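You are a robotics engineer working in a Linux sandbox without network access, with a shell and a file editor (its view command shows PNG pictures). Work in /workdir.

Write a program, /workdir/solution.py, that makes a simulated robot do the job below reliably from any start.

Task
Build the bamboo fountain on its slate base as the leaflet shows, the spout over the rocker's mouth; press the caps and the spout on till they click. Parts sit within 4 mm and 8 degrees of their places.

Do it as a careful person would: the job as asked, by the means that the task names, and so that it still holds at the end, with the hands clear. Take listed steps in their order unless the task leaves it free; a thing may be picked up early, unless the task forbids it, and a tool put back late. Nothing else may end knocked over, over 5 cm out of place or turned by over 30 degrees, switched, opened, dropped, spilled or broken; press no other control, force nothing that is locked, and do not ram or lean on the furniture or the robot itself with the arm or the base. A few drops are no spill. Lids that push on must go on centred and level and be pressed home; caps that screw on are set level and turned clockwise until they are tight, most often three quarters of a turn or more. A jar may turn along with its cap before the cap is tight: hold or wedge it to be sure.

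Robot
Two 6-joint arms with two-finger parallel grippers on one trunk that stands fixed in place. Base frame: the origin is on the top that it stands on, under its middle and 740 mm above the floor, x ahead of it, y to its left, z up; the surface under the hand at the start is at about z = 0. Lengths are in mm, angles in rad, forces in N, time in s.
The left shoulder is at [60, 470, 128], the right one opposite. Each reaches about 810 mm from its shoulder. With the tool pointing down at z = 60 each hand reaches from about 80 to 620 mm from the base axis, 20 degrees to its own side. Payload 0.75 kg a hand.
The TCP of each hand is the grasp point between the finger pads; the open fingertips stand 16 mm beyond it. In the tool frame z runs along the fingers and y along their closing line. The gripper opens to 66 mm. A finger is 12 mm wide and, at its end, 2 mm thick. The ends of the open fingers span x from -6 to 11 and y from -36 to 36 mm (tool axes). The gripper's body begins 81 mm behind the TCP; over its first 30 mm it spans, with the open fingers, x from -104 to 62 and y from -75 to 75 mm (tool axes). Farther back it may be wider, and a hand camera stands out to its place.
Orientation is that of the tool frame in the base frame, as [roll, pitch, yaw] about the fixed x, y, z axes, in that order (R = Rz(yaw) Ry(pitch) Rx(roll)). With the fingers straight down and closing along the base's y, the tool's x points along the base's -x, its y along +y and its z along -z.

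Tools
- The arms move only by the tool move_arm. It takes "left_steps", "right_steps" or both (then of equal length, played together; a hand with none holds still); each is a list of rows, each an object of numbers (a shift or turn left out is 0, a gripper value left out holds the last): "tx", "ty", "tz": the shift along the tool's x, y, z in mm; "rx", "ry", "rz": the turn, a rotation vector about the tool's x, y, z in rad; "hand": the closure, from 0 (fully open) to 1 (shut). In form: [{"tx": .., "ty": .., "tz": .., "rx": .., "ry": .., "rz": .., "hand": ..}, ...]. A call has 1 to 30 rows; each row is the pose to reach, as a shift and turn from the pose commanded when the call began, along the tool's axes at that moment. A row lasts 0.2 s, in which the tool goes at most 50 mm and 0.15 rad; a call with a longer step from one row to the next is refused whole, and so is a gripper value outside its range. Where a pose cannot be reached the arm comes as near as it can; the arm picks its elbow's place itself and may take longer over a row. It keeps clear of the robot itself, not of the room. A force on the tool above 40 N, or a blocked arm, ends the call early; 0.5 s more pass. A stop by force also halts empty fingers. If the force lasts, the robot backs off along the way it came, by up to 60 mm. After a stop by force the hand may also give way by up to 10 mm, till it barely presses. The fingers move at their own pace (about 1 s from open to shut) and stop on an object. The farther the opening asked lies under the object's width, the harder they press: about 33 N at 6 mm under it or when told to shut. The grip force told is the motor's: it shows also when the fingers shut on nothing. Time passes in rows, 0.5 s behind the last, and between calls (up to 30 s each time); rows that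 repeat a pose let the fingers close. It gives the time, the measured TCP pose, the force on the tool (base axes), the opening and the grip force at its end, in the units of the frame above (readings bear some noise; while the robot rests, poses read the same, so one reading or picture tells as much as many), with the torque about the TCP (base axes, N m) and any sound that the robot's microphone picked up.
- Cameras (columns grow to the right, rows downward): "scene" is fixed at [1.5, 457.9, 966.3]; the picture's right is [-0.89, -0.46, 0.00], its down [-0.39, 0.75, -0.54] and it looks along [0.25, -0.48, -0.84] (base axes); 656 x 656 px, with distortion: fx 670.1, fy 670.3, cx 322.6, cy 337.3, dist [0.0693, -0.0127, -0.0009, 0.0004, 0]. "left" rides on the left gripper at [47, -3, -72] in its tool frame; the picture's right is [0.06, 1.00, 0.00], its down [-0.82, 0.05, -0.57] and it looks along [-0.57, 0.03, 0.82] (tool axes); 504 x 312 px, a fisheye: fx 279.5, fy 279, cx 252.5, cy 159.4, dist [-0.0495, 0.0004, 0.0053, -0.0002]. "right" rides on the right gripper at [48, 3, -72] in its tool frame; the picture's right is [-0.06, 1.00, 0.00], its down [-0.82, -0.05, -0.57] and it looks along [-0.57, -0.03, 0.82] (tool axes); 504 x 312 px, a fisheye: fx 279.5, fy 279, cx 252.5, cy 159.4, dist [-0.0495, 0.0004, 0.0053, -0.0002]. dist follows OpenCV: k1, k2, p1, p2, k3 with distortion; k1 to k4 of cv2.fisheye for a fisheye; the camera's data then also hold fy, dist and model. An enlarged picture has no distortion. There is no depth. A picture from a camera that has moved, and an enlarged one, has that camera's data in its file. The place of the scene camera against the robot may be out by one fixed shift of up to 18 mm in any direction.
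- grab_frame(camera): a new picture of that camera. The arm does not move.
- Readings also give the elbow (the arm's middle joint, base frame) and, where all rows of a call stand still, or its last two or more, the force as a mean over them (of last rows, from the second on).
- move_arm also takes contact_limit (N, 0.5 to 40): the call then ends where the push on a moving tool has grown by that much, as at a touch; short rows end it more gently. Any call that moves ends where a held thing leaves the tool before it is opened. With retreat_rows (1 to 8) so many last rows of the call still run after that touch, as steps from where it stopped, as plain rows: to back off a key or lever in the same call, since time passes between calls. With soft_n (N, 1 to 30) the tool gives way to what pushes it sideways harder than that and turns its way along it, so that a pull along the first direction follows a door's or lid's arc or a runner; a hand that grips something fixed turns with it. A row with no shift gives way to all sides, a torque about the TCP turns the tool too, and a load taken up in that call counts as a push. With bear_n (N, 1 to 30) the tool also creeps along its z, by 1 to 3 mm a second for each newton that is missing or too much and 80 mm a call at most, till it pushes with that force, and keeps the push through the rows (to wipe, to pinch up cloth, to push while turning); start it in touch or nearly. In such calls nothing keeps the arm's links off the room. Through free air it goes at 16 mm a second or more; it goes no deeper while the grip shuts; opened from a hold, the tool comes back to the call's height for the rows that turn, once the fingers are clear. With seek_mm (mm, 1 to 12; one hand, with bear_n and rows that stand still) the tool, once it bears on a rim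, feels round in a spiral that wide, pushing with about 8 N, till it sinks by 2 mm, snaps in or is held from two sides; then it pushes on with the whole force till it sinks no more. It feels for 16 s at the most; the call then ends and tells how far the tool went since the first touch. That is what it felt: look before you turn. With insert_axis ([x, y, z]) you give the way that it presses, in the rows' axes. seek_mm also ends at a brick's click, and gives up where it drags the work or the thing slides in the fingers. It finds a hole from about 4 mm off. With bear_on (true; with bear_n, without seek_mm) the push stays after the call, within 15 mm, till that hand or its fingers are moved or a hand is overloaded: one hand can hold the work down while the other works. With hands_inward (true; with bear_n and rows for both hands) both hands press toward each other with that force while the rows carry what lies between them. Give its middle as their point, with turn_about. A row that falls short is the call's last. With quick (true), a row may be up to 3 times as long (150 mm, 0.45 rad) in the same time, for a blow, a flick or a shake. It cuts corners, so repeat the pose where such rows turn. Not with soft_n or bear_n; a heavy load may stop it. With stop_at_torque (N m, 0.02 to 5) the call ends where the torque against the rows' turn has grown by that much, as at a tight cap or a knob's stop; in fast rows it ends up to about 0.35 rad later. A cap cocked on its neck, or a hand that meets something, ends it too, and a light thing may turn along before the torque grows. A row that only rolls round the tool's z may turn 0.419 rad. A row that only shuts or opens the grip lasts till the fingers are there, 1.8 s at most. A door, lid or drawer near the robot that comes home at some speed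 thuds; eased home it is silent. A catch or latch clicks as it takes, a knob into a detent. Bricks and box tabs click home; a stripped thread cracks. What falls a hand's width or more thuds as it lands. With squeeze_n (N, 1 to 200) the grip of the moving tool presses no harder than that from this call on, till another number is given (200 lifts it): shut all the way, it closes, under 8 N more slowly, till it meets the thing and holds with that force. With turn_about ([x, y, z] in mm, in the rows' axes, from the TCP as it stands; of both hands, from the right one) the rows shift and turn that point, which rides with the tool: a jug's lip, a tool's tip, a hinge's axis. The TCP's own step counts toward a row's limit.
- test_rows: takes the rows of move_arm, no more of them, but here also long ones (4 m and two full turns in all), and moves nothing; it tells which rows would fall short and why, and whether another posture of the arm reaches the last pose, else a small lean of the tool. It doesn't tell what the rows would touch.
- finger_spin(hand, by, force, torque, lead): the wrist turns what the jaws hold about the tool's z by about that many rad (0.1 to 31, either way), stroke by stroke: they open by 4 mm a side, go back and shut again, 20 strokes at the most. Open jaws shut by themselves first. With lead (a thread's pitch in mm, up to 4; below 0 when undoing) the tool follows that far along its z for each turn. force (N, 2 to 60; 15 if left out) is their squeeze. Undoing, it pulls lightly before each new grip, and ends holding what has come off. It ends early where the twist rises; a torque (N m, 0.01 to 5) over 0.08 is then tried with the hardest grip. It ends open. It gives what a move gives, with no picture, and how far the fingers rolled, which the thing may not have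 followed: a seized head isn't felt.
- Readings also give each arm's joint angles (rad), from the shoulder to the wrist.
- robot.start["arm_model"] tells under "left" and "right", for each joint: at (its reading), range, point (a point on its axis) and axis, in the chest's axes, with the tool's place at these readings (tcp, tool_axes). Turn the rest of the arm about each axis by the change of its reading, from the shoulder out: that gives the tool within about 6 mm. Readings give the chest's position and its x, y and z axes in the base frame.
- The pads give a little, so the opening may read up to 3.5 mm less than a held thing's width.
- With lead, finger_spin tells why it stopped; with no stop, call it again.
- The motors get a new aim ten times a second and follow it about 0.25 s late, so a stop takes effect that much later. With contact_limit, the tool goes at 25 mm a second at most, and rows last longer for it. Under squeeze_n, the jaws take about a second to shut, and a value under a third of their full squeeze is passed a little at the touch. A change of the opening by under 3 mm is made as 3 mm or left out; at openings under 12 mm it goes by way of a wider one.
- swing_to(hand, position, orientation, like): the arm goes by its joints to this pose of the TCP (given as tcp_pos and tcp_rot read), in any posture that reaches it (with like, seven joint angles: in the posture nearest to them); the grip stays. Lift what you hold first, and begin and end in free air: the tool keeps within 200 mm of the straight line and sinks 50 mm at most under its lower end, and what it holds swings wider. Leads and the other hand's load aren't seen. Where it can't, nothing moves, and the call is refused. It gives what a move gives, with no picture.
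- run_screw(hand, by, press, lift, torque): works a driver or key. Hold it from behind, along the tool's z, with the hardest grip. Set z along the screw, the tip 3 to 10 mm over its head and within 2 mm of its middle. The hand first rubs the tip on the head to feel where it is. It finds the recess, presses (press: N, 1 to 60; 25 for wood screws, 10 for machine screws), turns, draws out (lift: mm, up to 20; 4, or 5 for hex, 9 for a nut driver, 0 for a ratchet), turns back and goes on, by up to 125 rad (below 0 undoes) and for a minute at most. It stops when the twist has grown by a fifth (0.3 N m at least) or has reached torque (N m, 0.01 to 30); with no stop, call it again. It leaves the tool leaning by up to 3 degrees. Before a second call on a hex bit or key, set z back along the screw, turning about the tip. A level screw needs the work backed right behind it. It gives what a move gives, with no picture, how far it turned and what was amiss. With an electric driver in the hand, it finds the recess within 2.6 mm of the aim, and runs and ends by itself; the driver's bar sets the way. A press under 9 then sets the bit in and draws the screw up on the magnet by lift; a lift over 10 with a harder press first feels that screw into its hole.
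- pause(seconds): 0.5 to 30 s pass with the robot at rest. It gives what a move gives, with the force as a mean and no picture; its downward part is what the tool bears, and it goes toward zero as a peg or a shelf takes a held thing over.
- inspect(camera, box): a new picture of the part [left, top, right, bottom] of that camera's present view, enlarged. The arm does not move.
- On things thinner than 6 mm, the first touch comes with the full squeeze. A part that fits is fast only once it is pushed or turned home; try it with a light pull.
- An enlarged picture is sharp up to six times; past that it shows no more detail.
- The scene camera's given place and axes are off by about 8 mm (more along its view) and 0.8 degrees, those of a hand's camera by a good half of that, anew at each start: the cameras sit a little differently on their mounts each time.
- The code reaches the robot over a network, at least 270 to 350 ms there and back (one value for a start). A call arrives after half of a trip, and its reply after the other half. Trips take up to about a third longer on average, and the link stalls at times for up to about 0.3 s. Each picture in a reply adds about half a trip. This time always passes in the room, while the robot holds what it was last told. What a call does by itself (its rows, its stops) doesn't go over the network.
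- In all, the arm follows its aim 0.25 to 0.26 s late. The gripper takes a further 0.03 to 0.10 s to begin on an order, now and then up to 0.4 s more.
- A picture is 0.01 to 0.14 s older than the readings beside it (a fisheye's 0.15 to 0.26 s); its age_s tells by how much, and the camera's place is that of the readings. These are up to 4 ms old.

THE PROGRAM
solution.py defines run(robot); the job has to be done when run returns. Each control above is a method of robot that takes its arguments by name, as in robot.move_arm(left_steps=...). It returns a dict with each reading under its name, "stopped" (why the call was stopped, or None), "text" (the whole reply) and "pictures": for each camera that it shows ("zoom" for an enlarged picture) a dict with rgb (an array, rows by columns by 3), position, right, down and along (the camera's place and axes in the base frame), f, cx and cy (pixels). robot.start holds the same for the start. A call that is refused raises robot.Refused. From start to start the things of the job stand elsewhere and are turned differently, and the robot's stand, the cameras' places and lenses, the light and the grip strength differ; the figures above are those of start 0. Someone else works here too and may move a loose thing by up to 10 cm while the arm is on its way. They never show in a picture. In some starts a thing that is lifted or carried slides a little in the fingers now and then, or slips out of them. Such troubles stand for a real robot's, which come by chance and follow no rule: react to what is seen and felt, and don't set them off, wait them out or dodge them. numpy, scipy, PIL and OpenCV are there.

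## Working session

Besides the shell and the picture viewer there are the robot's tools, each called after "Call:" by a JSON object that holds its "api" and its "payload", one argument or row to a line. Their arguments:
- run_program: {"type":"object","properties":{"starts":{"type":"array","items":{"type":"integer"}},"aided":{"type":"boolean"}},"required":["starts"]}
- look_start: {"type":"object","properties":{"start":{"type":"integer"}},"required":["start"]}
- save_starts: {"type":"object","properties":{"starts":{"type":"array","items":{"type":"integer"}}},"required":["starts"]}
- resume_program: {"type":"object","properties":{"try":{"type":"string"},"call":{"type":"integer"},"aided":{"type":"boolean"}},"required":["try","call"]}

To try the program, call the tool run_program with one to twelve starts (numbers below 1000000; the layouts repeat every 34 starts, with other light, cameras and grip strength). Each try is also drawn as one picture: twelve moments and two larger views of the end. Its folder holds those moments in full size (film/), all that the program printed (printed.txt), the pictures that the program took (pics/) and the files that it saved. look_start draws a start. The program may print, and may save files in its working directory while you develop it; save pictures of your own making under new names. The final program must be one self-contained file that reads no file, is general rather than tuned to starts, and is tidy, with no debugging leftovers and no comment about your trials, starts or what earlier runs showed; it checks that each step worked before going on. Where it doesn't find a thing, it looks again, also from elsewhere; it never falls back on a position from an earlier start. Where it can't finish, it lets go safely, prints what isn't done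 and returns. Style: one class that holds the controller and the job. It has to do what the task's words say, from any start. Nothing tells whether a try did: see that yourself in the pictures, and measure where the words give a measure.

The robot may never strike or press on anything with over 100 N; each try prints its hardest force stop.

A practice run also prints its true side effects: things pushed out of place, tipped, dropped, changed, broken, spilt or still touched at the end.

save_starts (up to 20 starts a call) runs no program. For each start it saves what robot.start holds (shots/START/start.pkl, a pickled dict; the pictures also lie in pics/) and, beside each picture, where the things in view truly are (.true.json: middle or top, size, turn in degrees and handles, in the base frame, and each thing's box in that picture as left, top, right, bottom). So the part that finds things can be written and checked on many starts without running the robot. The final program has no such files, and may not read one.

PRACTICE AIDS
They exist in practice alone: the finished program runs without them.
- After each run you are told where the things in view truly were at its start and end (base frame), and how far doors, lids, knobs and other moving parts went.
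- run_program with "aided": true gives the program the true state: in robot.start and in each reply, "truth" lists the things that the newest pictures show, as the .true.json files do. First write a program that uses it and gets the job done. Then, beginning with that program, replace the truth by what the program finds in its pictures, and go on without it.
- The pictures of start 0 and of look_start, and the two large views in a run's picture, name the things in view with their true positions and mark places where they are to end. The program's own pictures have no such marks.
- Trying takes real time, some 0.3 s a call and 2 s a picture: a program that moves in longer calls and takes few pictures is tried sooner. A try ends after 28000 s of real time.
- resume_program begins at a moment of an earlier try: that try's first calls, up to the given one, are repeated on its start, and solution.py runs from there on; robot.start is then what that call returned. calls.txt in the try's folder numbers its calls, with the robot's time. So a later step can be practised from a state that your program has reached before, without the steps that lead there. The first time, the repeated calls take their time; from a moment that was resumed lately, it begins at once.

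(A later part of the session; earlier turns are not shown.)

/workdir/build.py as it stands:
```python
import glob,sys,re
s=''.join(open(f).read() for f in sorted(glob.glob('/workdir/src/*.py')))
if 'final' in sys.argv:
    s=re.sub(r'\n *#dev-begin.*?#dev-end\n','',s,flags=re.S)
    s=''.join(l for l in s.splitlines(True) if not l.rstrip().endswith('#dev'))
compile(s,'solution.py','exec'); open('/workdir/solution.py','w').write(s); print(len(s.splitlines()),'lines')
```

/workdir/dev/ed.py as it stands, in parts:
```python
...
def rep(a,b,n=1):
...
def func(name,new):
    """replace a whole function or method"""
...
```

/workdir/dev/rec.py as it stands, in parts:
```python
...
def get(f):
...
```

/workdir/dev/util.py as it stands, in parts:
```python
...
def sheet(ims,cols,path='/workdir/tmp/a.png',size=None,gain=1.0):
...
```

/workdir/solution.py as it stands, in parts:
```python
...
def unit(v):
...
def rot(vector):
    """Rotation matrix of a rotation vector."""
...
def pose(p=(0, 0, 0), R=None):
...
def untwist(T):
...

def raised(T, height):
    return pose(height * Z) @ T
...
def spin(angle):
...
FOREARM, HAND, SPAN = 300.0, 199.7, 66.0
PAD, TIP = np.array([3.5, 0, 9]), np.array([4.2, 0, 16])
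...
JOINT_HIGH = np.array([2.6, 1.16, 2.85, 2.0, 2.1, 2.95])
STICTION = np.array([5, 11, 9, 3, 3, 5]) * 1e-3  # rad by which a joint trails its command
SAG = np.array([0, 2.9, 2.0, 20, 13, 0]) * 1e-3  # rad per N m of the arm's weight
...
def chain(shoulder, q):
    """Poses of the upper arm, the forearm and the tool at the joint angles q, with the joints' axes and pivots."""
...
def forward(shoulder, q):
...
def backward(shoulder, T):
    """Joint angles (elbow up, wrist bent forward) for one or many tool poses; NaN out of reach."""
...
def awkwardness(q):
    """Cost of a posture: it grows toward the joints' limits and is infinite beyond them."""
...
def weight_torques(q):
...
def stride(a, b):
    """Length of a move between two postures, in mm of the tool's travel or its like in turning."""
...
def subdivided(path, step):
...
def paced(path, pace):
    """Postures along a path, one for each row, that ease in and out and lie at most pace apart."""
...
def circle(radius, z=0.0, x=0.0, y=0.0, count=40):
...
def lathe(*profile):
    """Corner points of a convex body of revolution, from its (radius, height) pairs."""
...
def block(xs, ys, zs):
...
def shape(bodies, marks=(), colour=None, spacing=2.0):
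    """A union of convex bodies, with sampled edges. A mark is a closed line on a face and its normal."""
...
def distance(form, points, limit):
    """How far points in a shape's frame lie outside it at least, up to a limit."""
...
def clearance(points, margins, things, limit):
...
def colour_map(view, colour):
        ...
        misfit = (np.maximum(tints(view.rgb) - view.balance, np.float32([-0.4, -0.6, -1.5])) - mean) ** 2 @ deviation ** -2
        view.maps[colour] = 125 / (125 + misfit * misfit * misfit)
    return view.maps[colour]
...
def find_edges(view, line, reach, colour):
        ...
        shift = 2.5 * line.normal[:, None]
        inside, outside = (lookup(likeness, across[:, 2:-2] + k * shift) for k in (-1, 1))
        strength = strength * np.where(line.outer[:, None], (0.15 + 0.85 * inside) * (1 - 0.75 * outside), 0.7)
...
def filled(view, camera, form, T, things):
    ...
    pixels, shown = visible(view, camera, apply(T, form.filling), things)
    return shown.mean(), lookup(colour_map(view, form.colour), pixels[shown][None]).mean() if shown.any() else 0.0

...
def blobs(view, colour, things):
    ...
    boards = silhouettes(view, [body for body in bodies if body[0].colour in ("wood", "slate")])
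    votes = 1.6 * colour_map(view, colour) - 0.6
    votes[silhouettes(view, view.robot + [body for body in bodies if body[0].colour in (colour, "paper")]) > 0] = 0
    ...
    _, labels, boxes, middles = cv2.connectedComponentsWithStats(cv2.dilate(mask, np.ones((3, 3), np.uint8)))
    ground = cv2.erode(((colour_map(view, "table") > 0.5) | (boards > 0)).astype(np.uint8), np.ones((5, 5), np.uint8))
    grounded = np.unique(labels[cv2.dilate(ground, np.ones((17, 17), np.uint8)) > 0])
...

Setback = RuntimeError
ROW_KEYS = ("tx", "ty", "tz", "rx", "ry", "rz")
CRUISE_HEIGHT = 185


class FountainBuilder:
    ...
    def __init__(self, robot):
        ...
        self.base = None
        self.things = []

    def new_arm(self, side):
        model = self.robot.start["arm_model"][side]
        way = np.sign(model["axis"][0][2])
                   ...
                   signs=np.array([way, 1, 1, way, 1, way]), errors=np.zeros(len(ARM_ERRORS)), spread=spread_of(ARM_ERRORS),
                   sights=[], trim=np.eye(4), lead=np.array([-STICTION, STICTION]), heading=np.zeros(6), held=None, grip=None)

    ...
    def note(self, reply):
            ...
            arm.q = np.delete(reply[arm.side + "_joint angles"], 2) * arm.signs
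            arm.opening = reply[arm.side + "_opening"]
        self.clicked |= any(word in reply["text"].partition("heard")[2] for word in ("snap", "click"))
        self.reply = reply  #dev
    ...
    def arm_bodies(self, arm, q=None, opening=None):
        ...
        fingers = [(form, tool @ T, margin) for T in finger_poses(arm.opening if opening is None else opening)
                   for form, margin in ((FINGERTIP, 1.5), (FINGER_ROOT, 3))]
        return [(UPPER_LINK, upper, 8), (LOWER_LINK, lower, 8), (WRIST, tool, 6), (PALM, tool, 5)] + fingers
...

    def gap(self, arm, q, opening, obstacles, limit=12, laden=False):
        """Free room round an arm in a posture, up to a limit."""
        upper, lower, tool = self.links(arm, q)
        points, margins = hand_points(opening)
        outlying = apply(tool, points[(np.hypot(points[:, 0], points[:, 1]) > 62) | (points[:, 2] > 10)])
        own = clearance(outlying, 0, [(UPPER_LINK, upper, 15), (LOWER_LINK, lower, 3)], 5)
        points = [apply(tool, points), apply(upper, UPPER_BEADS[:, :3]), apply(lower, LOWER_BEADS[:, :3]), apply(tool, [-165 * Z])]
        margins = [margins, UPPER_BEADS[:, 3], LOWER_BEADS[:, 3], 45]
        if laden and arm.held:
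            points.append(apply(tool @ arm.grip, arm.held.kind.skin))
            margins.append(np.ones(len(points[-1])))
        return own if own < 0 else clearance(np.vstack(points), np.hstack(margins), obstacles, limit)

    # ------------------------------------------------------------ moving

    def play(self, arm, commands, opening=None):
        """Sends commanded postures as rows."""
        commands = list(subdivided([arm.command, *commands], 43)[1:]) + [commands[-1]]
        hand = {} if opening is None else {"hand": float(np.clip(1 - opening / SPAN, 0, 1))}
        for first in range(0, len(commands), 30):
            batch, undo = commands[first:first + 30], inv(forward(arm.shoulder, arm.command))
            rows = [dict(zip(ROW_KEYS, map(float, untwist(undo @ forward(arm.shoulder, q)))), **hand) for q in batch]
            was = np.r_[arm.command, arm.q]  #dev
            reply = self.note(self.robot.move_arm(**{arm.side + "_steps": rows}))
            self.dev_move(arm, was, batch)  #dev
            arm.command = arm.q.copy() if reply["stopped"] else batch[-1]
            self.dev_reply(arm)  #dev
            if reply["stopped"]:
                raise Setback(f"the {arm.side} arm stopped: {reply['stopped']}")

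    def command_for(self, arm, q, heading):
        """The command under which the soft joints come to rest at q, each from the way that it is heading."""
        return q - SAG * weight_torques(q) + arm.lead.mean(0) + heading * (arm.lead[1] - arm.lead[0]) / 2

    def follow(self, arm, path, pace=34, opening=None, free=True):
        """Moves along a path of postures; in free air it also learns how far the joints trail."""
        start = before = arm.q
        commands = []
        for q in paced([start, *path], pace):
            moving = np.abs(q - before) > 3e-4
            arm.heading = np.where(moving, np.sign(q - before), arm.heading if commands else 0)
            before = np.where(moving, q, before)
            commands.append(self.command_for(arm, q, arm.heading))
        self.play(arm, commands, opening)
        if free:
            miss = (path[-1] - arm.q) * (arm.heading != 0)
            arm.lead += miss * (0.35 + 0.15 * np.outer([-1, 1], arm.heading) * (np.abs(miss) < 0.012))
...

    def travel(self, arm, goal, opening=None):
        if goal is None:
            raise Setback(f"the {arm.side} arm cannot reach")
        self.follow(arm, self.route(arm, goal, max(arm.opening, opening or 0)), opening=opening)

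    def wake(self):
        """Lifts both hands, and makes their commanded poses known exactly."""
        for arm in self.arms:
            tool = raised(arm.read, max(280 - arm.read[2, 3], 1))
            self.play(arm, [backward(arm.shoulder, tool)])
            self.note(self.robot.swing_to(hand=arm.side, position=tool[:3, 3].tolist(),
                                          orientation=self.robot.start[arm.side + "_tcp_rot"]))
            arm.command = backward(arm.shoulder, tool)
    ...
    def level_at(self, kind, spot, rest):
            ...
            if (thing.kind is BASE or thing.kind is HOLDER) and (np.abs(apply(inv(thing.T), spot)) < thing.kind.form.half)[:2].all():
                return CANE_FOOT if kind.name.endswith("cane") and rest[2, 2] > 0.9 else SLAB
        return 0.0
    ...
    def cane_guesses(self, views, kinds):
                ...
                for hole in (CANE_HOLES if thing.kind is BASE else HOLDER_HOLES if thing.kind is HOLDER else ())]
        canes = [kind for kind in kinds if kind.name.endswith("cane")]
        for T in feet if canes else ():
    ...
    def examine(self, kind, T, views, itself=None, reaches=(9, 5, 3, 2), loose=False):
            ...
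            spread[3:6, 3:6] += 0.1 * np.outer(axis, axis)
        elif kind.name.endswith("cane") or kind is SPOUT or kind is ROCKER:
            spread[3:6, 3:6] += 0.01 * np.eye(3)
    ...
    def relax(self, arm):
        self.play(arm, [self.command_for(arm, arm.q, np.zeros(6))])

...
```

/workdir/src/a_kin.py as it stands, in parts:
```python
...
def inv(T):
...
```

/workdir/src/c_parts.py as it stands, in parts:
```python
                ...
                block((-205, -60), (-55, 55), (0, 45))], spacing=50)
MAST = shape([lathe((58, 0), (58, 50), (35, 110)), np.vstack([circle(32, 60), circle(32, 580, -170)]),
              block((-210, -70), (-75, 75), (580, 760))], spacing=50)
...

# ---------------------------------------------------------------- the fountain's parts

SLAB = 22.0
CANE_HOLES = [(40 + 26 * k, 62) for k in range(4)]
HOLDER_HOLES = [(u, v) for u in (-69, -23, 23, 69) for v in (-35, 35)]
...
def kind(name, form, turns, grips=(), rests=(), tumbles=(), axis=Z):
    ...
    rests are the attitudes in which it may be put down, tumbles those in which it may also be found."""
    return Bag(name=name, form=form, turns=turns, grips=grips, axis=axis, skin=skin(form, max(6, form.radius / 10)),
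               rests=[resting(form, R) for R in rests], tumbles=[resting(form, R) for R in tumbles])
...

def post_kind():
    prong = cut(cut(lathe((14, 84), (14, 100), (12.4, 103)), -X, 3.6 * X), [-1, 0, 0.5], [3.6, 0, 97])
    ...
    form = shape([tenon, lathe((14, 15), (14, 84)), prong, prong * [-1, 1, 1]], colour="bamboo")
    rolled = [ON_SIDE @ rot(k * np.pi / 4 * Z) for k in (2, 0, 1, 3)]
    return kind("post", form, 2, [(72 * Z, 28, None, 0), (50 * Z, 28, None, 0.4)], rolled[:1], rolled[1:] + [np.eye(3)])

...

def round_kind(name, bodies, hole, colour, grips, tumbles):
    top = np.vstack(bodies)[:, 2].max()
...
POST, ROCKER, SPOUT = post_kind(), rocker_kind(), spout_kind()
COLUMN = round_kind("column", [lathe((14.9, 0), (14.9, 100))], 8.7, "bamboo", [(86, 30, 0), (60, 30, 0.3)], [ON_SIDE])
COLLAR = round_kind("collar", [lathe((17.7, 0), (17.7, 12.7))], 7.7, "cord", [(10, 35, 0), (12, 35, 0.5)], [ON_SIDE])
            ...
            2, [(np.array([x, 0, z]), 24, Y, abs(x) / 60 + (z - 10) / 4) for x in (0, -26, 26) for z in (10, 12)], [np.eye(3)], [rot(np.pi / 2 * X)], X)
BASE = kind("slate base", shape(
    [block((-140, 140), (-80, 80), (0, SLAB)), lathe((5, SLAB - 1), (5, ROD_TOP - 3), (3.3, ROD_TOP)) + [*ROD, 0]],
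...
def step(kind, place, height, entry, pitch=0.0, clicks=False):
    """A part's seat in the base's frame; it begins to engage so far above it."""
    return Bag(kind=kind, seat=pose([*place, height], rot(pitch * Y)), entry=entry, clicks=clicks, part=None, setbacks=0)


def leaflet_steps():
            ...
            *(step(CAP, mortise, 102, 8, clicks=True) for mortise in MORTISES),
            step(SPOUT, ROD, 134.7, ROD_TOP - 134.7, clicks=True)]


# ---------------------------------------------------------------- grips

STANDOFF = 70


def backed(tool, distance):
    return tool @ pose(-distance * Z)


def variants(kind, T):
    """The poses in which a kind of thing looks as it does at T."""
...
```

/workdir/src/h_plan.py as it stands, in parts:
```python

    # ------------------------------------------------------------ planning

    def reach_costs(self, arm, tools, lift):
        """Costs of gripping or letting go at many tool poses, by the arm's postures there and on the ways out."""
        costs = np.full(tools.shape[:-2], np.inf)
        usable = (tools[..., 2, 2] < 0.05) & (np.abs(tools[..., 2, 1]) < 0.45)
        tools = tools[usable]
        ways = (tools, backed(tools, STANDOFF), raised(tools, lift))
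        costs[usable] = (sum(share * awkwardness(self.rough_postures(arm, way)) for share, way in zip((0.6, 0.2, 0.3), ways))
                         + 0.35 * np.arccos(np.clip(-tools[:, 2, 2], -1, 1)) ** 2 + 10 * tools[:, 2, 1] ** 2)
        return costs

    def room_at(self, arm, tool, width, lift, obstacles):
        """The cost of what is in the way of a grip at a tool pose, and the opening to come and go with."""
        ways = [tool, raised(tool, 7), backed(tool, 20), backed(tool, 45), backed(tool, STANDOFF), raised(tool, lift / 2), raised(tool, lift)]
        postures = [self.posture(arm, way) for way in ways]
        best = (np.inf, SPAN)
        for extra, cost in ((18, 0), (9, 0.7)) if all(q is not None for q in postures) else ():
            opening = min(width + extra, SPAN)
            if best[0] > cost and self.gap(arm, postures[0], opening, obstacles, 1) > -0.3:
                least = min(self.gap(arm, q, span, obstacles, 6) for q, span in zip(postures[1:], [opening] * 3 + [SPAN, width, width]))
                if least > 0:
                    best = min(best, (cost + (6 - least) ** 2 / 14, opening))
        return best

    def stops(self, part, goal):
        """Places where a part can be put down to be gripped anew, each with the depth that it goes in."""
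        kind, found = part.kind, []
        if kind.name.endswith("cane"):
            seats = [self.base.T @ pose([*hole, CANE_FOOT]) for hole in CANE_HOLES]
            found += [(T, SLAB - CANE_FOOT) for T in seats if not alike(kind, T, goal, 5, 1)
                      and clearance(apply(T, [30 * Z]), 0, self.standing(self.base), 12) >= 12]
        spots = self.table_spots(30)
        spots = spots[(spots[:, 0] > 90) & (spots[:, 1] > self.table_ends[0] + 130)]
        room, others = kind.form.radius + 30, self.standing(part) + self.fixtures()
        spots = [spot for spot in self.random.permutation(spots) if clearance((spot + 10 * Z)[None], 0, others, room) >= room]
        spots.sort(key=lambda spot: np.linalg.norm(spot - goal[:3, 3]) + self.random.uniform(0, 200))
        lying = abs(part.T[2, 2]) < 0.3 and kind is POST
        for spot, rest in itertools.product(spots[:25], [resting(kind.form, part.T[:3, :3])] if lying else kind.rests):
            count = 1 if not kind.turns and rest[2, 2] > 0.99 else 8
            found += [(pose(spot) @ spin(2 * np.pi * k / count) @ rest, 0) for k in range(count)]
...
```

```bash
cd /workdir && for s in 0 2 3 35; do echo == $s; grep -E "PLAN|lower|RESULT" runs/012_start$s/log.txt | awk '/PLAN/{printf "\n%s %s: ", $5,$6} /lower/{n=split($0,a,"("); printf " L(%s",a[n]} /RESULT/{sub(/.*\] \[/,"[");printf " R%s",$0}' | sed 's/  */ /g' | cut -c1-200; echo; done; ls runs/012_start2/pics | sed -n '1,8p'; df -h /workdir | tail -1
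```

```text
== 0

PLAN short: L(-2.0, 1.3, -0.2, 0.3)] R[292.978 1.504] False
PLAN short: L(-3.0, -0.9, -0.6, -0.8)] R[0.565 0.003] False
PLAN medium: L(-3.0, -0.5, 0.9, 0.4)] R[0.445 0.001] False
PLAN long: L(-3.0, 1.3, 0.5, 0.6)] R[0.343 0.002] False
PLAN longest: L(-3.0, 3.1, -1.3, -1.1)] R[0.334 0.001] False
PLAN rail: L(-3.0, 1.1, 0.8, 0.5)] R[0.764 0.006] False
PLAN column: L(56.3, 0.6, 1.3, 61.6)] L(110.0, 0.8, 0.7, 115.2)] L(-3.0, 0.8, 2.3, 0.8)] R[0.525 0.001] False
collar right: L(-3.0, 0.7, 1.4, 0.3)] R[0.465 0.004] False
stone right: L(-3.0, 1.7, -0.6, 1.7)] R[1.566 0.043] False
bowl right: L(-3.0, 0.3, 0.0, -0.0)] R[0.764 0.002] False
post left: L(-2.0, 1.1, -1.6, -0.9)] R[391.265 1.771] False
post left: L(-2.0, 0.7, -2.0, -1.1)] R[287.715 1.684] False
post right: L(-3.0, 1.1, 0.6, -0.3)] R[0.498 0.011] False
post right: L(6.2, 3.0, 1.8, 12.5)] L(6.5, 3.8, 1.9, 13.5)] L(-3.0, 1.9, 0.5, 0.6)] R[0.724 0.004] False
rocker right: L(-3.0, 0.9, 0.2, -1.9)] R[1.988 0.014] False
cap right: L(-3.0, 0.2, 1.4, 0.4)] R[1.244 0.005] False R[0.571 0.005] True
cap right: L(-2.4, 2.0, 2.7, 4.3)] R[1.081 0.007] False R[0.516 0.004] True
spout right: L(-3.0, -0.1, 0.4, 2.8)] R[3.647 0.065] False R[2.178 0.054] True

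== 2

PLAN short: L(7.5, 2.2, -2.4, 15.0)] L(2.0, 0.6, -1.3, 8.3)] L(-3.0, -0.8, 0.2, -0.4)] R[0.614 0.005] False
PLAN medium: L(-3.0, 1.1, -0.5, -0.4)] R[0.509 0.003] False
PLAN long: L(-3.0, 0.5, -0.3, 1.0)] R[0.308 0.001] False
PLAN longest: L(-3.0, 1.8, -1.2, -0.7)] R[0.371 0. ] False
PLAN rail: L(2.0, 1.5, -1.0, 9.0)] R[1.222 0.005] False
PLAN column: L(-3.0, 1.6, -1.2, 0.8)] R[0.786 0. ] False
PLAN collar: L(-2.0, 0.8, -1.3, -0.8)] R[325.414 0.006] False
PLAN collar: L(-3.0, 0.5, -0.7, 0.7)] R[0.71 0.006] False
PLAN stone: L(-3.0, 0.1, 0.2, 1.9)] R[1.578 0.032] False
PLAN bowl: L(-3.0, 0.1, -1.5, 0.4)] R[0.852 0.002] False
PLAN post: L(-3.0, 0.1, -1.6, 1.4)] R[0.553 0.005] False
PLAN post: L(-3.0, 0.9, -1.0, 1.6)] R[0.786 0.003] False
rocker right: L(-3.0, 0.6, 1.1, -0.4)] R[2.039 0.028] False
cap right: L(-0.9, -0.5, 2.2, 4.3)] R[1.296 0.004] False R[0.163 0.011] True
cap right: L(-3.0, 1.1, 2.0, 0.9)] R[2.153 0.234] False
cap left: R[0.748 0.006] True
spout left: L(-2.0, 1.4, -1.1, 1.8)] R[310.398 0.063] False
spout left: L(-3.0, 0.8, 0.0, 1.5)] R[3.631 0.019] False R[2.657 0.021] True

== 3

PLAN short: L(-3.0, 1.0, -1.9, -0.2)] R[0.254 0.003] False
PLAN medium: L(-3.0, 0.5, -0.5, -0.2)] R[0.612 0.004] False
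PLAN long: L(-3.0, 0.3, -1.3, -0.2)] R[0.487 0.004] False
PLAN longest: L(-3.0, 1.4, -2.0, 0.5)] R[0.46 0.003] False
PLAN rail: L(23.5, 0.3, -1.6, 30.9)] L(74.0, 0.6, -1.0, 80.0)] L(74.0, -0.9, -0.1, 80.2)] L(-3.0, 1.5, -0.2, -0.3)] R[0.766 0.004] False
PLAN column: L(-3.0, 1.9, -1.2, 0.5)] R[0.285 0.001] False
PLAN collar: L(-3.0, 0.3, 0.4, -0.3)] R[0.601 0.006] False
PLAN stone: L(-1.5, 0.6, 0.2, 5.4)] L(0.1, 1.2, 1.8, 7.2)] L(-3.0, 0.2, 1.0, 1.5)] R[1.332 0.007] False
PLAN bowl: L(-3.0, 0.8, 0.3, -0.3)] R[0.474 0.002] False
PLAN post: L(-3.0, 0.7, 0.2, 0.9)] R[0.637 0.003] False
post right: L(5.5, 1.9, 0.6, 12.2)] L(6.1, 2.0, 0.7, 13.1)] L(-3.0, 1.7, -0.2, 0.8)] R[0.704 0.003] False
rocker right: L(-3.0, 1.3, 2.0, -0.1)] R[1.903 0.017] False
cap right: L(-3.0, 0.4, -0.7, 0.7)] R[1.204 0.002] False R[0.575 0.012] True
cap right: L(-3.0, -0.4, 0.5, 1.6)] R[1.165 0.003] False R[0.25 0.005] True
spout left: L(-2.0, 0.0, 0.7, 0.3)] R[265.045 0.039] False
spout left: L(-3.0, -0.1, -0.0, 1.1)] R[2.205 0.02 ] True

== 35

PLAN short: L(7.5, 0.5, -0.4, 13.4)] L(-3.0, 1.2, -0.9, -0.1)] R[0.523 0.002] False
PLAN medium: L(-3.0, -0.1, -0.3, -0.1)] R[0.415 0.013] False
PLAN long: L(-3.0, 1.5, -1.3, 0.8)] R[0.227 0.006] False
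PLAN longest: L(10.4, 2.7, -4.1, 16.2)] L(-3.0, 1.1, -1.7, -0.3)] R[1.143 0.019] False
PLAN rail: L(-3.0, 1.3, -1.1, 1.2)] R[1.258 0.006] False
PLAN column: L(-3.0, 0.2, 0.3, -0.5)] R[0.784 0. ] False
PLAN collar: L(-3.0, 0.3, -0.3, 0.0)] R[0.845 0.004] False
PLAN stone: L(-3.0, 0.7, 0.4, 0.5)] R[1.502 0.046] False
PLAN bowl: L(-3.0, 0.6, 1.1, 0.3)] R[1.373 0.003] False
PLAN post: L(-3.0, 0.4, -1.5, 0.4)] R[0.909 0.002] False
PLAN post: L(-3.0, 1.3, -0.7, 1.7)] R[0.848 0.004] False
rocker right: L(-3.0, -0.3, 1.1, -0.7)] R[1.494 0.013] False
cap right: L(-3.0, 1.5, -0.0, 0.2)] R[1.116 0.003] False R[1.463 0.002] True
cap right: 
cap left: L(2.0, 1.3, -0.6, 7.4)] L(3.0, 1.8, -1.6, 9.1)] L(2.3, 2.1, -1.4, 10.0)] L(5.5, 1.5, -1.4, 11.3)] R[10.044 0.078] False
cap left: L(2.8, 2.0, -3.1, 11.0)] L(4.9, 1.0, -3.0, 11.2)] L(5.2, -0.5, -1.5, 10.6)] L(1.7, 2.1, -3.1, 9.8)] R[10.66 0.088] False
cap left: L(2.8, 1.6, -0.9, 9.8)] L(3.0, 0.9, -1.6, 8.7)] L(1.2, 0.2, -1.5, 7.6)] L(3.0, 2.0, -1.5, 9.5)] R[9.536 0.089] False
cap left: L(2.0, 1.0, -0.2, 9.0)] L(3.0, 1.5, -2.4, 9.7)] L(2.7, 0.0, -4.6, 9.3)] L(2.6, 1.8, -2.0, 9.9)] R[9.81 0.09] False
cap left: L(2.7, 2.3, -1.6, 11.1)] L(3.0, 2.0, -3.0, 11.0)] L(3.0, 0.4, -0.9, 10.2)] L(1.8, 1.3, -2.2, 10.1)] R[10.054 0.082] False
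cap left: L(3.0, 1.6, -1.0, 10.6)] L(5.8, 0.5, -1.2, 11.5)] L(4.3, 0.6, -0.6, 10.9)] L(1.8, 0.8, -0.8, 10.0)] R[9.993 0.089] False
cap left: L(2.2, -0.1, -1.2, 11.3)] L(2.7, 0.8, -0.8, 10.6)] L(4.8, 0.5, -0.1, 10.6)] L(4.9, 1.1, -1.6, 11.3)] R[10.132 0.084] False
cap left: L(3.0, 0.6, -0.6, 10.6)] L(5.0, 2.0, -0.9, 11.4)] L(4.4, 0.9, -1.3, 11.0)] L(5.9, 1.3, -0.7, 11.3)] R[10.007 0.086] False
cap left: L(4.2, 1.6, -1.4, 10.8)] L(2.3, 0.1, -2.0, 9.4)] L(3.0, 1.4, -3.7, 9.8)] L(3.0, 1.9, -2.0, 10.5)] R[9.76 0.015] False

000_left.json
000_left.png
000_right.json
000_right.png
000_scene.json
000_scene.png
009_zoom.json
009_zoom.png
/dev/vda        252G  4.0G   78G   5% /
```

```bash
cd /workdir/dev && grep -nE "cap" ../runs/012_start35/log.txt | cut -c1-150 | sed -n '1,24p'; cat > t5.py <<'E'
from rec import *
b,kinds,views=get('/workdir/runs/012_start35/search097.pkl'); b.dev_findings=lambda f:None; b.dev_found=lambda f:None
b.recognise(kinds,views); p=b.things[-1]; ims=[]
def crops(views,p):
  for v in views:
    l=apply(inv(v.camera)@p.T,CAP.form.centre); u=project(v,l); r=28*v.f/l[2]
    if (u>r).all() and (u<v.size-r).all(): ims.append(cv2.resize(v.rgb[int(u[1]-r):int(u[1]+r),int(u[0]-r):int(u[0]+r)],(200,200),interpolation=cv2.INTER_CUBIC))
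crops(views,p); ims.append(ims[0]*0)
b,kinds,views=get('/workdir/runs/012_start35/search025.pkl'); b.dev_findings=lambda f:None; b.dev_found=lambda f:None
b.recognise([CAP],views); crops(views,b.things[-1])
sheet(ims[:12],6,gain=1.6)
E
OMP_NUM_THREADS=1 python t5.py
```

```text
39:[ 308.4 c  34] found cap [ 277.  -223.9   10.4] z [0. 0. 1.] fill 0.76 match 0.91 shown 1.59
43:[ 308.4 c  34] found cap [ 336.2 -424.3   10.7] z [-0.  0.  1.] fill 0.62 match 0.85 shown 2.0
240:[1089.4 c  63] PLAN cap right final cost 0.49 pad [ 0.  0. 12.] z [-0.356 -0.356 -0.864] [ 0.483  0.13  -0.866] 54 54
241:[1101.9 c  63]   v086 locate cap 0.83/115 0.88/119 0.75/121 1.00/41 strain 2.34
243:[1112.3 c  63]   gripped cap 34.6 of 36 26.4 [[-0.3, 1.1, 0.7], [-1.5, -0.4, -3.3], [1.5, -0.9, -0.6], [-0.5, -0.6, 0.1]]
244:[1122.9 c  64]   v087 load cap 1.00/9 1.00/83 0.95/92 0.85/152 strain 1.73
246:[1131.8 c  64]   v088 load cap 0.97/37 0.94/85 0.98/89 0.83/143 strain 1.53
249:[1136.2 c  64]   v089 load cap 0.95/30 1.00/87 0.96/89 0.89/140 strain 1.67
253:[1151.0 c  65]   v090 locate cap 0.94/100 0.93/105 0.98/123 0.86/152 strain 1.89
255:[1151.0 c  65] RESULT cap [  5.273  36.314 103.035] [1.116 0.003] False
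256:[1170.6 c  66]   v091 locate cap 0.00/0 0.98/94 0.92/118 0.92/128 strain 2.27
259:[1183.6 c  66]   v092 locate cap 0.00/0 0.93/122 0.89/118 0.91/131 strain 2.76
261:[1183.6 c  66] RESULT cap [  5.4    35.99  103.401] [1.463 0.002] True
262:[1183.6 c  66] PLAN cap right final cost 0.11 pad [ 0.  0. 12.] z [ 0.252  0.074 -0.965] [ 0.129  0.224 -0.966] 54 54
263:[1196.0 c  67]   v093 locate cap 0.95/121 1.00/58 0.91/126 0.00/0 strain 2.21
265:[1206.8 c  67]   gripped cap 34.0 of 36 26.1 [[-1.0, -0.5, -1.2], [0.5, -0.0, 0.4], [2.1, 0.6, 3.2], [2.5, 1.3, 0.3], [1.5, -0.4, 1.2], [-0.3, 0.4
266:[1215.0 c  67]   v094 load cap 0.71/58 0.76/79 0.96/93 0.98/207 strain 2.24
269:[1223.2 c  68]   v095 locate cap 0.20/120 0.50/108 0.37/123 0.99/317 strain 6.02
271:[1223.2 c  69]   v096 locate cap 0.23/121 0.37/93 0.37/125 0.98/300 strain 3.95
273:[1223.2 c  69] FIND AGAIN ['cap'] [319.468  61.159 134.176]
275:[1259.2 c  70] found cap [182.8 140.1  10.5] z [-0.02  0.02  1.  ] fill 0.7 match 0.69 shown 3.0
276:[1259.2 c  70] PLAN cap left final cost 0.13 pad [ 0.  0. 12.] z [ 0.021 -0.015 -1.   ] [-0. -0. -1.] 54 54
277:[1278.5 c  71]   v098 locate cap 0.00/0 0.76/119 0.86/113 0.00/0 strain 3.03
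279:[1288.3 c  71]   gripped cap 34.3 of 36 25.7 [[-1.3, 0.9, -1.6], [0.8, -0.5, 0.6], [0.1, 0.3, 0.5]]
```

View /workdir/tmp/a.png

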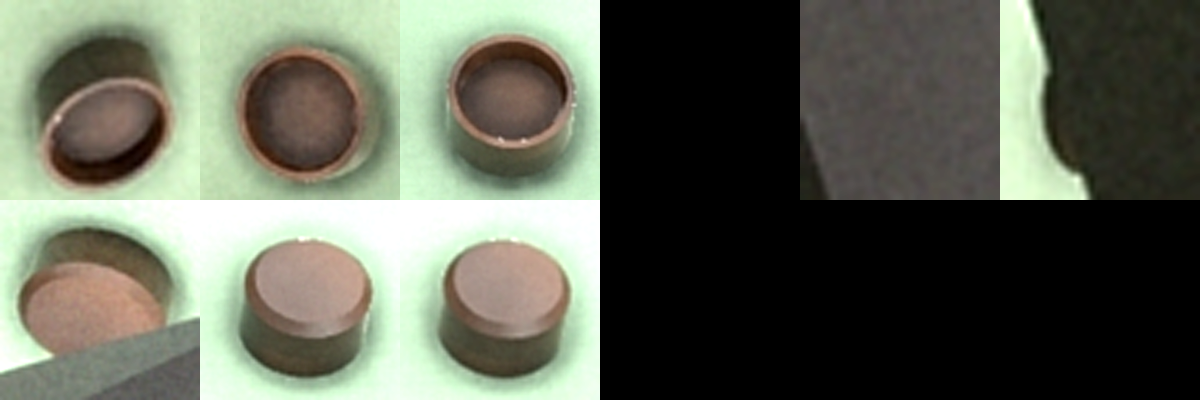

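```bash
cd /workdir && cp -r src tmp/src_012 && cd dev && cat > e1.py <<'E'
from ed import *
# ---- kinematics / parts
rep("STICTION = np.array([5, 11, 9, 3, 3, 5]) * 1e-3","STICTION = np.array([4.7, 10.5, 7, 0.7, 0.8, 4]) * 1e-3")
rep("MAST = shape(","KEEP_OUT = shape([lathe((100, -50), (113, 80))], spacing=50)  # round a plinth; the controller bars the hand from it\nMAST = shape(")
rep("""                for form, margin in""","""                for form, margin in""") if 0 else 0
rep("""    rolled = [ON_SIDE @ rot(k * np.pi / 4 * Z) for k in (2, 0, 1, 3)]
    return kind("post", form, 2, [(72 * Z, 28, None, 0), (50 * Z, 28, None, 0.4)], rolled[:1], rolled[1:] + [np.eye(3)])""",
"""    rolled = [ON_SIDE @ rot(k * np.pi / 4 * Z) for k in range(4)]
    return kind("post", form, 2, [(72 * Z, 28, None, 0), (50 * Z, 28, None, 0.4)], rolled, [np.eye(3), UPSIDE_DOWN])""")
func("round_kind",'''
def round_kind(name, bodies, circles, colour, grips, rests=(), tumbles=()):
    """A body of revolution; circles gives the radii of the lines on its top and bottom faces."""
    faces = ((np.vstack(bodies)[:, 2].max(), Z), (0, -Z))
    form = shape(bodies, [(circle(radius, z), normal) for radius, (z, normal) in zip(circles, faces)], colour)
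    return kind(name, form, 0, [(z * Z, width, None, cost) for z, width, cost in grips], [np.eye(3), *rests], tumbles)
''')
s=open('/workdir/src/c_parts.py').read(); a=s.index('COLUMN = round_kind'); b=s.index('BASE = kind(')
rep(s[a:b],'''COLUMN = round_kind("column", [lathe((14.9, 0), (14.9, 100))], [8.7, 8.7], "bamboo", [(86, 30, 0), (60, 30, 0.3)], [ON_SIDE])
COLLAR = round_kind("collar", [lathe((17.7, 0), (17.7, 12.7))], [7.7, 7.7], "cord", [(10, 35, 0), (12, 35, 0.5)], tumbles=[ON_SIDE])
CAP = round_kind("cap", [lathe((17.8, 0), (17.8, 18.3), (15, 21.2))], [15, 14.7], "wood", [(12, 36, 0)], [ON_SIDE], [UPSIDE_DOWN])
BOWL = round_kind("bowl", [lathe((17, 0), (18.4, 2), (18.4, 9)), lathe((18.4, 8.9), (27.9, 15.6), (27.9, 30))],
                  [24.4], "glaze", [(23, 56, 0)], [rot(np.pi / 3 * Y)], [UPSIDE_DOWN, ON_SIDE])
STONE = round_kind("stone", [lathe((19.4, 0), (19.5, 20), (17.8, 27), (15.2, 32), (8, 36))],
                   [], "stone", [(19, 39, 0)], [ON_SIDE], [UPSIDE_DOWN])
RAIL = kind("rail", shape([block((-54, 54), (-12, 12), (0, 12))],
                          [(circle(7.06, z, x), up) for x in (-39, -13, 13, 39) for z, up in ((12, Z), (0, -Z))], "wood"), 2,
            [(np.array([x, 0, z]), 24, Y, (x / 40) ** 2 + (z - 10) / 4) for x in (0, -26, 26, -48, 48) for z in (10, 12)],
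            [np.eye(3)], [rot(np.pi / 2 * X)], X)
''')
rep("entry=entry, clicks=clicks, part=None, setbacks=0)","entry=entry, clicks=clicks,\n               part=None, tries=0, setbacks=0)")
rep("step(SPOUT, ROD, 134.7, ROD_TOP - 134.7, clicks=True)","step(SPOUT, ROD, 135.3, ROD_TOP - 135.3, clicks=True)")
rep("""axis=axis, skin=skin(form, max(6, form.radius / 10)),""","""holds=holds_for(form, grips, turns), axis=axis,
               skin=skin(form, max(6, form.radius / 10)),""")
func("grasps","")
func("backed","")
rep('''

# ---------------------------------------------------------------- grips

STANDOFF = 70
''','')
rep('''def raised(T, height):''','''def backed(tool, distance):
    return tool @ pose(-distance * Z)


def raised(T, height):''')
rep('''

# ---------------------------------------------------------------- the fountain's parts
''','''

def holds_for(form, grips, turns):
    """Ways to hold a shape: the tool's pose in its frame, the width between the pads, and a cost."""
    found = []
    for point, width, fixed_line, cost in grips:
        lines = [fixed_line] if fixed_line is not None else [rot(k * np.pi / 12 * Z) @ Y for k in range(12 if turns else 1)]
        shut, wide = hand_points(width + 1)[0], hand_points(width + 9)[0]
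        for line, sign, angle in itertools.product(lines, (1, -1)[:1 + (turns == 1)], np.radians(range(-165, 181, 15))):
            along = -rot(angle * line) @ Z
            R = np.column_stack([np.cross(sign * line, along), sign * line, along])
            tool = pose(point - R @ PAD, R)
            if all(distance(form, apply(backed(tool, back), points), 5).min() > room
                   for back, points, room in ((0, shut, 0), (0, wide, 2), (15, wide, 2), (35, wide, 2))):
                found.append(Bag(tool=tool, width=width, cost=cost + 0.3 * min(angle ** 2, 2.5)))
    return found


# ---------------------------------------------------------------- the fountain's parts
''')
rep("CRUISE_HEIGHT = 185\n","CRUISE_HEIGHT = 185  # mm; a hand and its load cross the table above this\nSTANDOFF = 70  # mm from which the fingers go in straight\nCARRY_COST = 2.5\n")
rep("Setback = RuntimeError\n","Setback = RuntimeError\n")

# ---- vision memory
rep("""    \"\"\"How much each pixel of a view looks like a colour, from 0 to 1.\"\"\"""","""    \"\"\"How much each pixel of a view looks like a colour, in percent.\"\"\"""")
rep("view.maps[colour] = 125 / (125 + misfit * misfit * misfit)","view.maps[colour] = (0.5 + 12500 / (125 + misfit * misfit * misfit)).astype(np.uint8)")
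rep("(lookup(likeness, across[:, 2:-2] + k * shift) for k","(lookup(likeness, across[:, 2:-2] + k * shift) / 100 for k")
rep("pixels[shown][None]).mean() if shown.any()","pixels[shown][None]).mean() / 100 if shown.any()")
rep("votes = 1.6 * colour_map(view, colour) - 0.6","votes = 0.016 * colour_map(view, colour).astype(np.float32) - 0.6")
rep('(colour_map(view, "table") > 0.5)','(colour_map(view, "table") > 50)')

# ---- controller
rep("""lead=np.array([-STICTION, STICTION]), heading=np.zeros(6), held=None, grip=None)""","""lead=np.zeros(6), adrift=True, held=None, grip=None, width=0)""")
rep("""        self.things = []

    def new_arm""","""        self.things = []
        self.steps = leaflet_steps()

    def new_arm""")
rep("""            arm.opening = reply[arm.side + "_opening"]
""","""            arm.opening, arm.force = reply[arm.side + "_opening"], reply[arm.side + "_force"]
""")
rep('''    # ------------------------------------------------------------ moving
''','''    def allowed(self, arm, q, opening):
        """Whether the controller lets the hand come as near to its own plinth as a posture asks."""
        tool = forward(arm.shoulder, q)
        room = clearance(apply(tool, hand_points(opening)[0]), 0, [(KEEP_OUT, pose(arm.shoulder * [1, 1, 0]), 0)], 22)
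        if room >= 22:
            return True
        nearer = pose(3 * unit((arm.shoulder - tool[:3, 3]) * [1, 1, 0])) @ tool
        tools = [forward(arm.shoulder, p) for p in np.linspace(arm.command, q, 8)[1:]] + [nearer]
        reply = self.robot.test_rows(**self.rows(arm, tools))
        return str(len(tools)) not in reply["text"].partition("(")[0]

    # ------------------------------------------------------------ moving

    def rows(self, arm, tools, opening=None):
        undo = inv(forward(arm.shoulder, arm.command))
        hand = {} if opening is None else {"hand": float(np.clip(1 - opening / SPAN, 0, 1))}
        return {arm.side + "_steps": [dict(zip(ROW_KEYS, map(float, untwist(undo @ tool))), **hand) for tool in tools]}
''')
func("gap",'''
    def gap(self, arm, q, opening, obstacles, limit=12, laden=False):
        """Free room round an arm in a posture, up to a limit."""
        points, margins = hand_points(opening)
        read = chain(arm.shoulder, q)
        outlying = apply(read.tool, points[(np.hypot(points[:, 0], points[:, 1]) > 62) | (points[:, 2] > 10)])
        own = clearance(outlying, 0, [(UPPER_LINK, read.upper, 20), (LOWER_LINK, read.lower, 3),
                                      (KEEP_OUT, pose(arm.shoulder * [1, 1, 0]), 0)], 5)
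        if own < 0:
            return own - 1
        upper, lower, tool = self.links(arm, q)
        points = [apply(tool, points), apply(upper, UPPER_BEADS[:, :3]), apply(lower, LOWER_BEADS[:, :3]), apply(tool, [-165 * Z])]
        margins = [margins, UPPER_BEADS[:, 3], LOWER_BEADS[:, 3], 45]
        if laden and arm.held:
            points.append(apply(tool @ arm.grip, arm.held.kind.skin))
            margins.append(np.ones(len(points[-1])))
        return clearance(np.vstack(points), np.hstack(margins), obstacles, limit)
''')
func("play",'''
    def play(self, arm, commands, opening=None):
        """Sends commanded postures as rows."""
        commands = list(subdivided([arm.command, *commands], 40)[1:]) + [commands[-1]]
        for first in range(0, len(commands), 30):
            batch = commands[first:first + 30]
            was = np.r_[arm.command, arm.q]  #dev
            reply = self.note(self.robot.move_arm(**self.rows(arm, [forward(arm.shoulder, q) for q in batch], opening)))
            self.dev_move(arm, was, batch)  #dev
            arm.command = arm.q.copy() if reply["stopped"] else batch[-1]
            self.dev_reply(arm)  #dev
            fell_short = "out of reach" in reply["text"]
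            arm.adrift |= fell_short or bool(reply["stopped"])
            if reply["stopped"]:
                raise Setback(f"the {arm.side} arm stopped: {reply['stopped']}")
            if fell_short:
                arm.command = self.command_for(arm, arm.q)
                if stride(arm.command, batch[-1]) > 20:
                    raise Setback(f"the {arm.side} arm fell short")

    def anchor(self, arm):
        """Makes a hand's commanded pose known exactly, by commanding it outright."""
        T = forward(arm.shoulder, arm.command)
        angles = [np.arctan2(T[2, 1], T[2, 2]), -np.arcsin(T[2, 0]), np.arctan2(T[1, 0], T[0, 0])]
        arm.adrift = False
        self.note(self.robot.swing_to(hand=arm.side, position=T[:3, 3].tolist(), orientation=list(map(float, angles)),
                                      like=np.insert(arm.command * arm.signs, 2, 0).tolist()))
''')
func("command_for",'''
    def command_for(self, arm, q, heading=0):
        """The command under which the soft joints come to rest at q, each from the way that it is heading."""
        return q - SAG * weight_torques(q) + arm.lead + heading * STICTION
''')
func("follow",'''
    def follow(self, arm, path, pace=34, opening=None, free=True):
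        """Moves along a path of postures; in free air it also learns how far the joints trail."""
        before, heading, commands = arm.q, np.zeros(6), []
        for q in paced([arm.q, *path], pace):
            moving = np.abs(q - before) > 3e-4
            heading, before = np.where(moving, np.sign(q - before), heading), np.where(moving, q, before)
            commands.append(self.command_for(arm, q, heading))
        self.play(arm, commands, opening)
        if free and not arm.adrift:
            arm.lead = np.clip(arm.lead + 0.17 * np.clip(q - arm.q, -0.012, 0.012) * (heading != 0), -0.03, 0.03)
''')
func("travel",'''
    def travel(self, arm, goal, opening=None):
        if goal is None:
            raise Setback(f"the {arm.side} arm cannot reach")
        if arm.adrift:
            self.follow(arm, self.climb(arm, arm.q, arm.opening, self.obstacles()))
            self.anchor(arm)
        self.follow(arm, self.route(arm, goal, max(arm.opening, opening or 0)), opening=opening)
''')
func("wake",'''
    def wake(self):
        """Lifts both hands."""
        for arm in self.arms:
            self.play(arm, [backward(arm.shoulder, raised(arm.read, max(280 - arm.read[2, 3], 1)))])
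            self.anchor(arm)
''')
rep("self.command_for(arm, arm.q, np.zeros(6))","self.command_for(arm, arm.q)")

open('/workdir/src/h_plan.py','w').write('''
    # ------------------------------------------------------------ planning

    def goal_of(self, step):
        return self.base.T @ step.seat

    def loose_parts(self):
        return [thing for thing in self.things if thing.kind.holds and not thing.built]

    def built_before(self, kind):
        """The parts that will have been added by the time that a kind's turn comes, as obstacles."""
        last = max(index for index, step in enumerate(self.steps) if step.kind is kind)
        return [(step.kind.form, self.goal_of(step), 0) for step in self.steps[:last] if not step.part]

    def reach_costs(self, arm, tools, lift):
        """Costs of gripping or letting go at many tool poses, by the arm's postures there and on the ways out."""
        costs = np.full(tools.shape[:-2], np.inf)
        palm_height = (tools[..., 2, :3] @ PALM.points.T).min(-1) + tools[..., 2, 3]
        usable = (tools[..., 2, 2] < 0.05) & (np.abs(tools[..., 2, 1]) < 0.4) & (palm_height > 7)
        tools = tools[usable]
        postures = self.rough_postures(arm, np.array([tools, backed(tools, STANDOFF), raised(tools, lift)]))
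        costs[usable] = ((awkwardness(postures).T * [0.6, 0.2, 0.3]).sum(1)
                         + 0.35 * np.arccos(np.clip(-tools[:, 2, 2], -1, 1)) ** 2 + 10 * tools[:, 2, 1] ** 2)
        return costs

    def room_at(self, arm, tool, width, lift, obstacles):
        """The cost of what is in the way of a grip at a tool pose, and the opening to come and go with."""
        best, q = (np.inf, SPAN), self.posture(arm, tool)
        openings = [(min(width + extra, SPAN), cost) for extra, cost in ((18, 0), (9, 0.7))
                    if q is not None and self.gap(arm, q, min(width + extra, SPAN), obstacles, 1) > -0.3]
        ways = [raised(tool, 7), backed(tool, 20), backed(tool, 45), backed(tool, STANDOFF), raised(tool, lift / 2), raised(tool, lift)]
        postures = [self.posture(arm, way) for way in ways if openings]
        for opening, cost in openings if all(p is not None for p in postures) else ():
            if cost < best[0]:
                least = min(self.gap(arm, p, span, obstacles, 6) for p, span in zip(postures, [opening] * 3 + [SPAN, width, width]))
                if least > 0:
                    best = min(best, (cost + (6 - least) ** 2 / 14, opening))
        if np.isfinite(best[0]) and not all(self.allowed(arm, p, best[1]) for p in (q, postures[2], postures[3], postures[5])):
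            return np.inf, SPAN
        return best

    def place(self, kind, holds, T, entry, obstacles, jitter=0.02):
        """A pose of a part with the cost of each hand's each hold on it; what is in the way is added on demand."""
        poses = variants(kind, T)
        tools = poses[None] @ np.array([hold.tool for hold in holds])[:, None]
        costs = np.array([self.reach_costs(arm, tools, entry + 25) for arm in self.arms])
        costs += np.array([[hold.cost / 2] for hold in holds]) + self.random.uniform(0, jitter, costs.shape)
        costs = costs.reshape(-1, len(poses))
        return Bag(holds=holds, entry=entry, obstacles=obstacles, poses=poses, costs=costs, best=costs.min(1), openings={})

    def checked(self, place, choice):
        """Whether the cheapest way to use a hand and hold at a place has been checked for room; if not, it is now."""
        variant = place.costs[choice].argmin()
        if (choice, variant) in place.openings or np.isinf(place.best[choice]):
            return True
        arm, hold = self.arms[choice // len(place.holds)], place.holds[choice % len(place.holds)]
        cost, place.openings[choice, variant] = self.room_at(arm, place.poses[variant] @ hold.tool, hold.width,
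                                                             place.entry + 25, place.obstacles)
        place.costs[choice, variant] += cost
        place.best[choice] = place.costs[choice].min()
        return False

    def stops(self, part, goal, room, count):
        """Poses in which a part can be put down to be gripped anew, each with the depth that it goes in."""
        kind, others = part.kind, self.standing(part) + self.fixtures()
        seats = [(self.goal_of(step), step.entry) for step in self.steps
                 if step.kind is kind is POST or is_cane(step.kind) and is_cane(kind)]
        found = [(T, entry) for T, entry in seats if goal is not None and not alike(kind, T, goal, 5, 1)
                 and clearance(apply(T, [30 * Z]), 0, self.standing(self.base), 12) >= 12]
        for _ in range(20 * count):
            spot = self.random.uniform([90, self.table_ends[0] + 130, 0], [580, self.table_ends[1] - 90, 0])
            roll = self.random.uniform(0, np.pi) * (kind is POST)
            T = pose(spot) @ spin(self.random.uniform(0, 2 * np.pi)) @ self.random.choice(kind.rests) @ spin(roll)
            if len(found) < count and clearance(apply(T, kind.skin[::3]), 0, others, room) >= room:
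                found.append((T, 0))
        return found

    def cheapest_chain(self, places, ends, bound=np.inf):
        """The cheapest chain of carries from the first of some places to one of the ends:
        its cost, and the choice of hand and hold and the place for its first carry."""
        while True:
            table = np.array([place.best for place in places], np.float32)
            left = np.where(ends, 0, np.inf).astype(np.float32)
            for _ in range(min(len(places) - 1, 5)):
                putting = table + left[:, None]
                taking = table + putting.min(0)
                left = np.minimum(left, taking.min(1) + CARRY_COST)
            if not taking[0].min() < bound:
                return np.inf, None, None
            links, at = [], 0
            while not ends[at]:
                choice = taking[at].argmin()
                links += [(places[at], choice), (places[at := putting[:, choice].argmin()], choice)]
            if all(self.checked(*link) for link in [links[-1], *links]):
                return taking[0].min(), links[1][1], links[1][0]

    def plan(self, part, step):
        """The next carry of a part: toward its goal if it is the step's, by way of stops where need be; else just aside."""
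        kind, obstacles, jitter = part.kind, self.obstacles(part), 0.02 + 0.3 * step.setbacks
        holds = kind.holds + [Bag(tool=inv(arm.grip), width=arm.width + 1.5, cost=0) for arm in self.arms if arm.held]
        for arm in self.arms:
            arm.trim = np.eye(4)
        source = self.place(kind, holds, part.T, 15, obstacles, jitter)
        for index, arm in enumerate(self.arms):
            if arm.held:
                source.best[:] = np.where(np.arange(len(source.best)) == (index + 1) * len(holds) - 1, 0, np.inf)
                source.openings = dict.fromkeys(np.ndindex(source.costs.shape))
        goal = self.goal_of(step) if kind is step.kind else None
        best, targets = (np.inf, None, None), []
        if goal is not None:
            targets = [self.place(kind, holds, goal, step.entry, obstacles, jitter)]
            best = self.cheapest_chain([source, *targets], [False, True])
        stops = []
        for room, count in ((60, 60 * len(kind.rests)), (25, 150 * len(kind.rests))):
            if best[0] > (CARRY_COST + 0.5 if not stops else 4 * CARRY_COST):
                for place, choice in itertools.product([source, *targets], range(len(source.best))):
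                    while not self.checked(place, choice):
                        pass
                around = obstacles if targets else obstacles + self.built_before(kind)
                stops += [self.place(kind, holds, T, entry, around, jitter) for T, entry in self.stops(part, goal, room, count)]
                ends = [False] + [True] * len(targets) + [not targets] * len(stops)
                best = min(best, self.cheapest_chain([source, *targets, *stops], ends, best[0]), key=lambda chain: chain[0])
        cost, choice, end = best
        if np.isinf(cost):
            return None
        arm, hold = self.arms[choice // len(holds)], holds[choice % len(holds)]
        take, put = (place.costs[choice].argmin() for place in (source, end))
        self.dev("PLAN", kind.name, arm.side, "final" if targets and end is targets[0] else end.poses[put][:3, 3].round(), "cost", cost, "pad", apply(hold.tool, PAD), "z", (source.poses[take] @ hold.tool)[:3, 2], (end.poses[put] @ hold.tool)[:3, 2], source.openings[choice, take], end.openings[choice, put])  #dev
        return Bag(part=part, arm=arm, hold=hold, start=source.poses[take], take_opening=source.openings[choice, take],
                   end=end.poses[put], put_opening=end.openings[choice, put], entry=end.entry,
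                   final=any(end is target for target in targets))

    def taking_cost(self, part, obstacles):
        place = self.place(part.kind, part.kind.holds, part.T, 15, obstacles)
        while not self.checked(place, place.best.argmin()):
            pass
        return place.best.min()

    def hindrance(self):
        """A loose part that lies on the base, or that the growing fountain would put out of reach."""
        fixed = self.obstacles(*self.loose_parts())
        for part in self.loose_parts():
            points = apply(inv(self.base.T) @ part.T, part.kind.skin)
            beside = (np.abs(points) - BASE.form.half)[:, :2].max(1).min()
            later = self.built_before(part.kind)
            if later and (beside < -5 or beside < 120
                          and self.taking_cost(part, fixed + later) > max(self.taking_cost(part, fixed) + 1, 3)):
                return part
        return None
''')
rep('''def post_kind():''','''def is_cane(kind):
    return kind.name.endswith("cane")


def post_kind():''')
rep('kind.name.endswith("cane") and rest','is_cane(kind) and rest')
rep('if kind.name.endswith("cane")]','if is_cane(kind)]')
rep('elif kind.name.endswith("cane") or','elif is_cane(kind) or')
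E
python e1.py && cd .. && python build.py && time python -c "
import solution as s
print({k.name:len(k.holds) for k in s.CANES+[s.POST,s.SPOUT,s.RAIL,s.CAP,s.BOWL,s.ROCKER,s.COLLAR,s.COLUMN,s.STONE]})"; python --version
```

```text
1932 lines
{'longest cane': 21, 'long cane': 21, 'medium cane': 24, 'short cane': 19, 'post': 576, 'spout': 1158, 'rail': 211, 'cap': 24, 'bowl': 24, 'rocker': 110, 'collar': 48, 'column': 45, 'stone': 24}
Python 3.13.15
real	0m2.071s
user	0m3.136s
sys	0m0.108s
```

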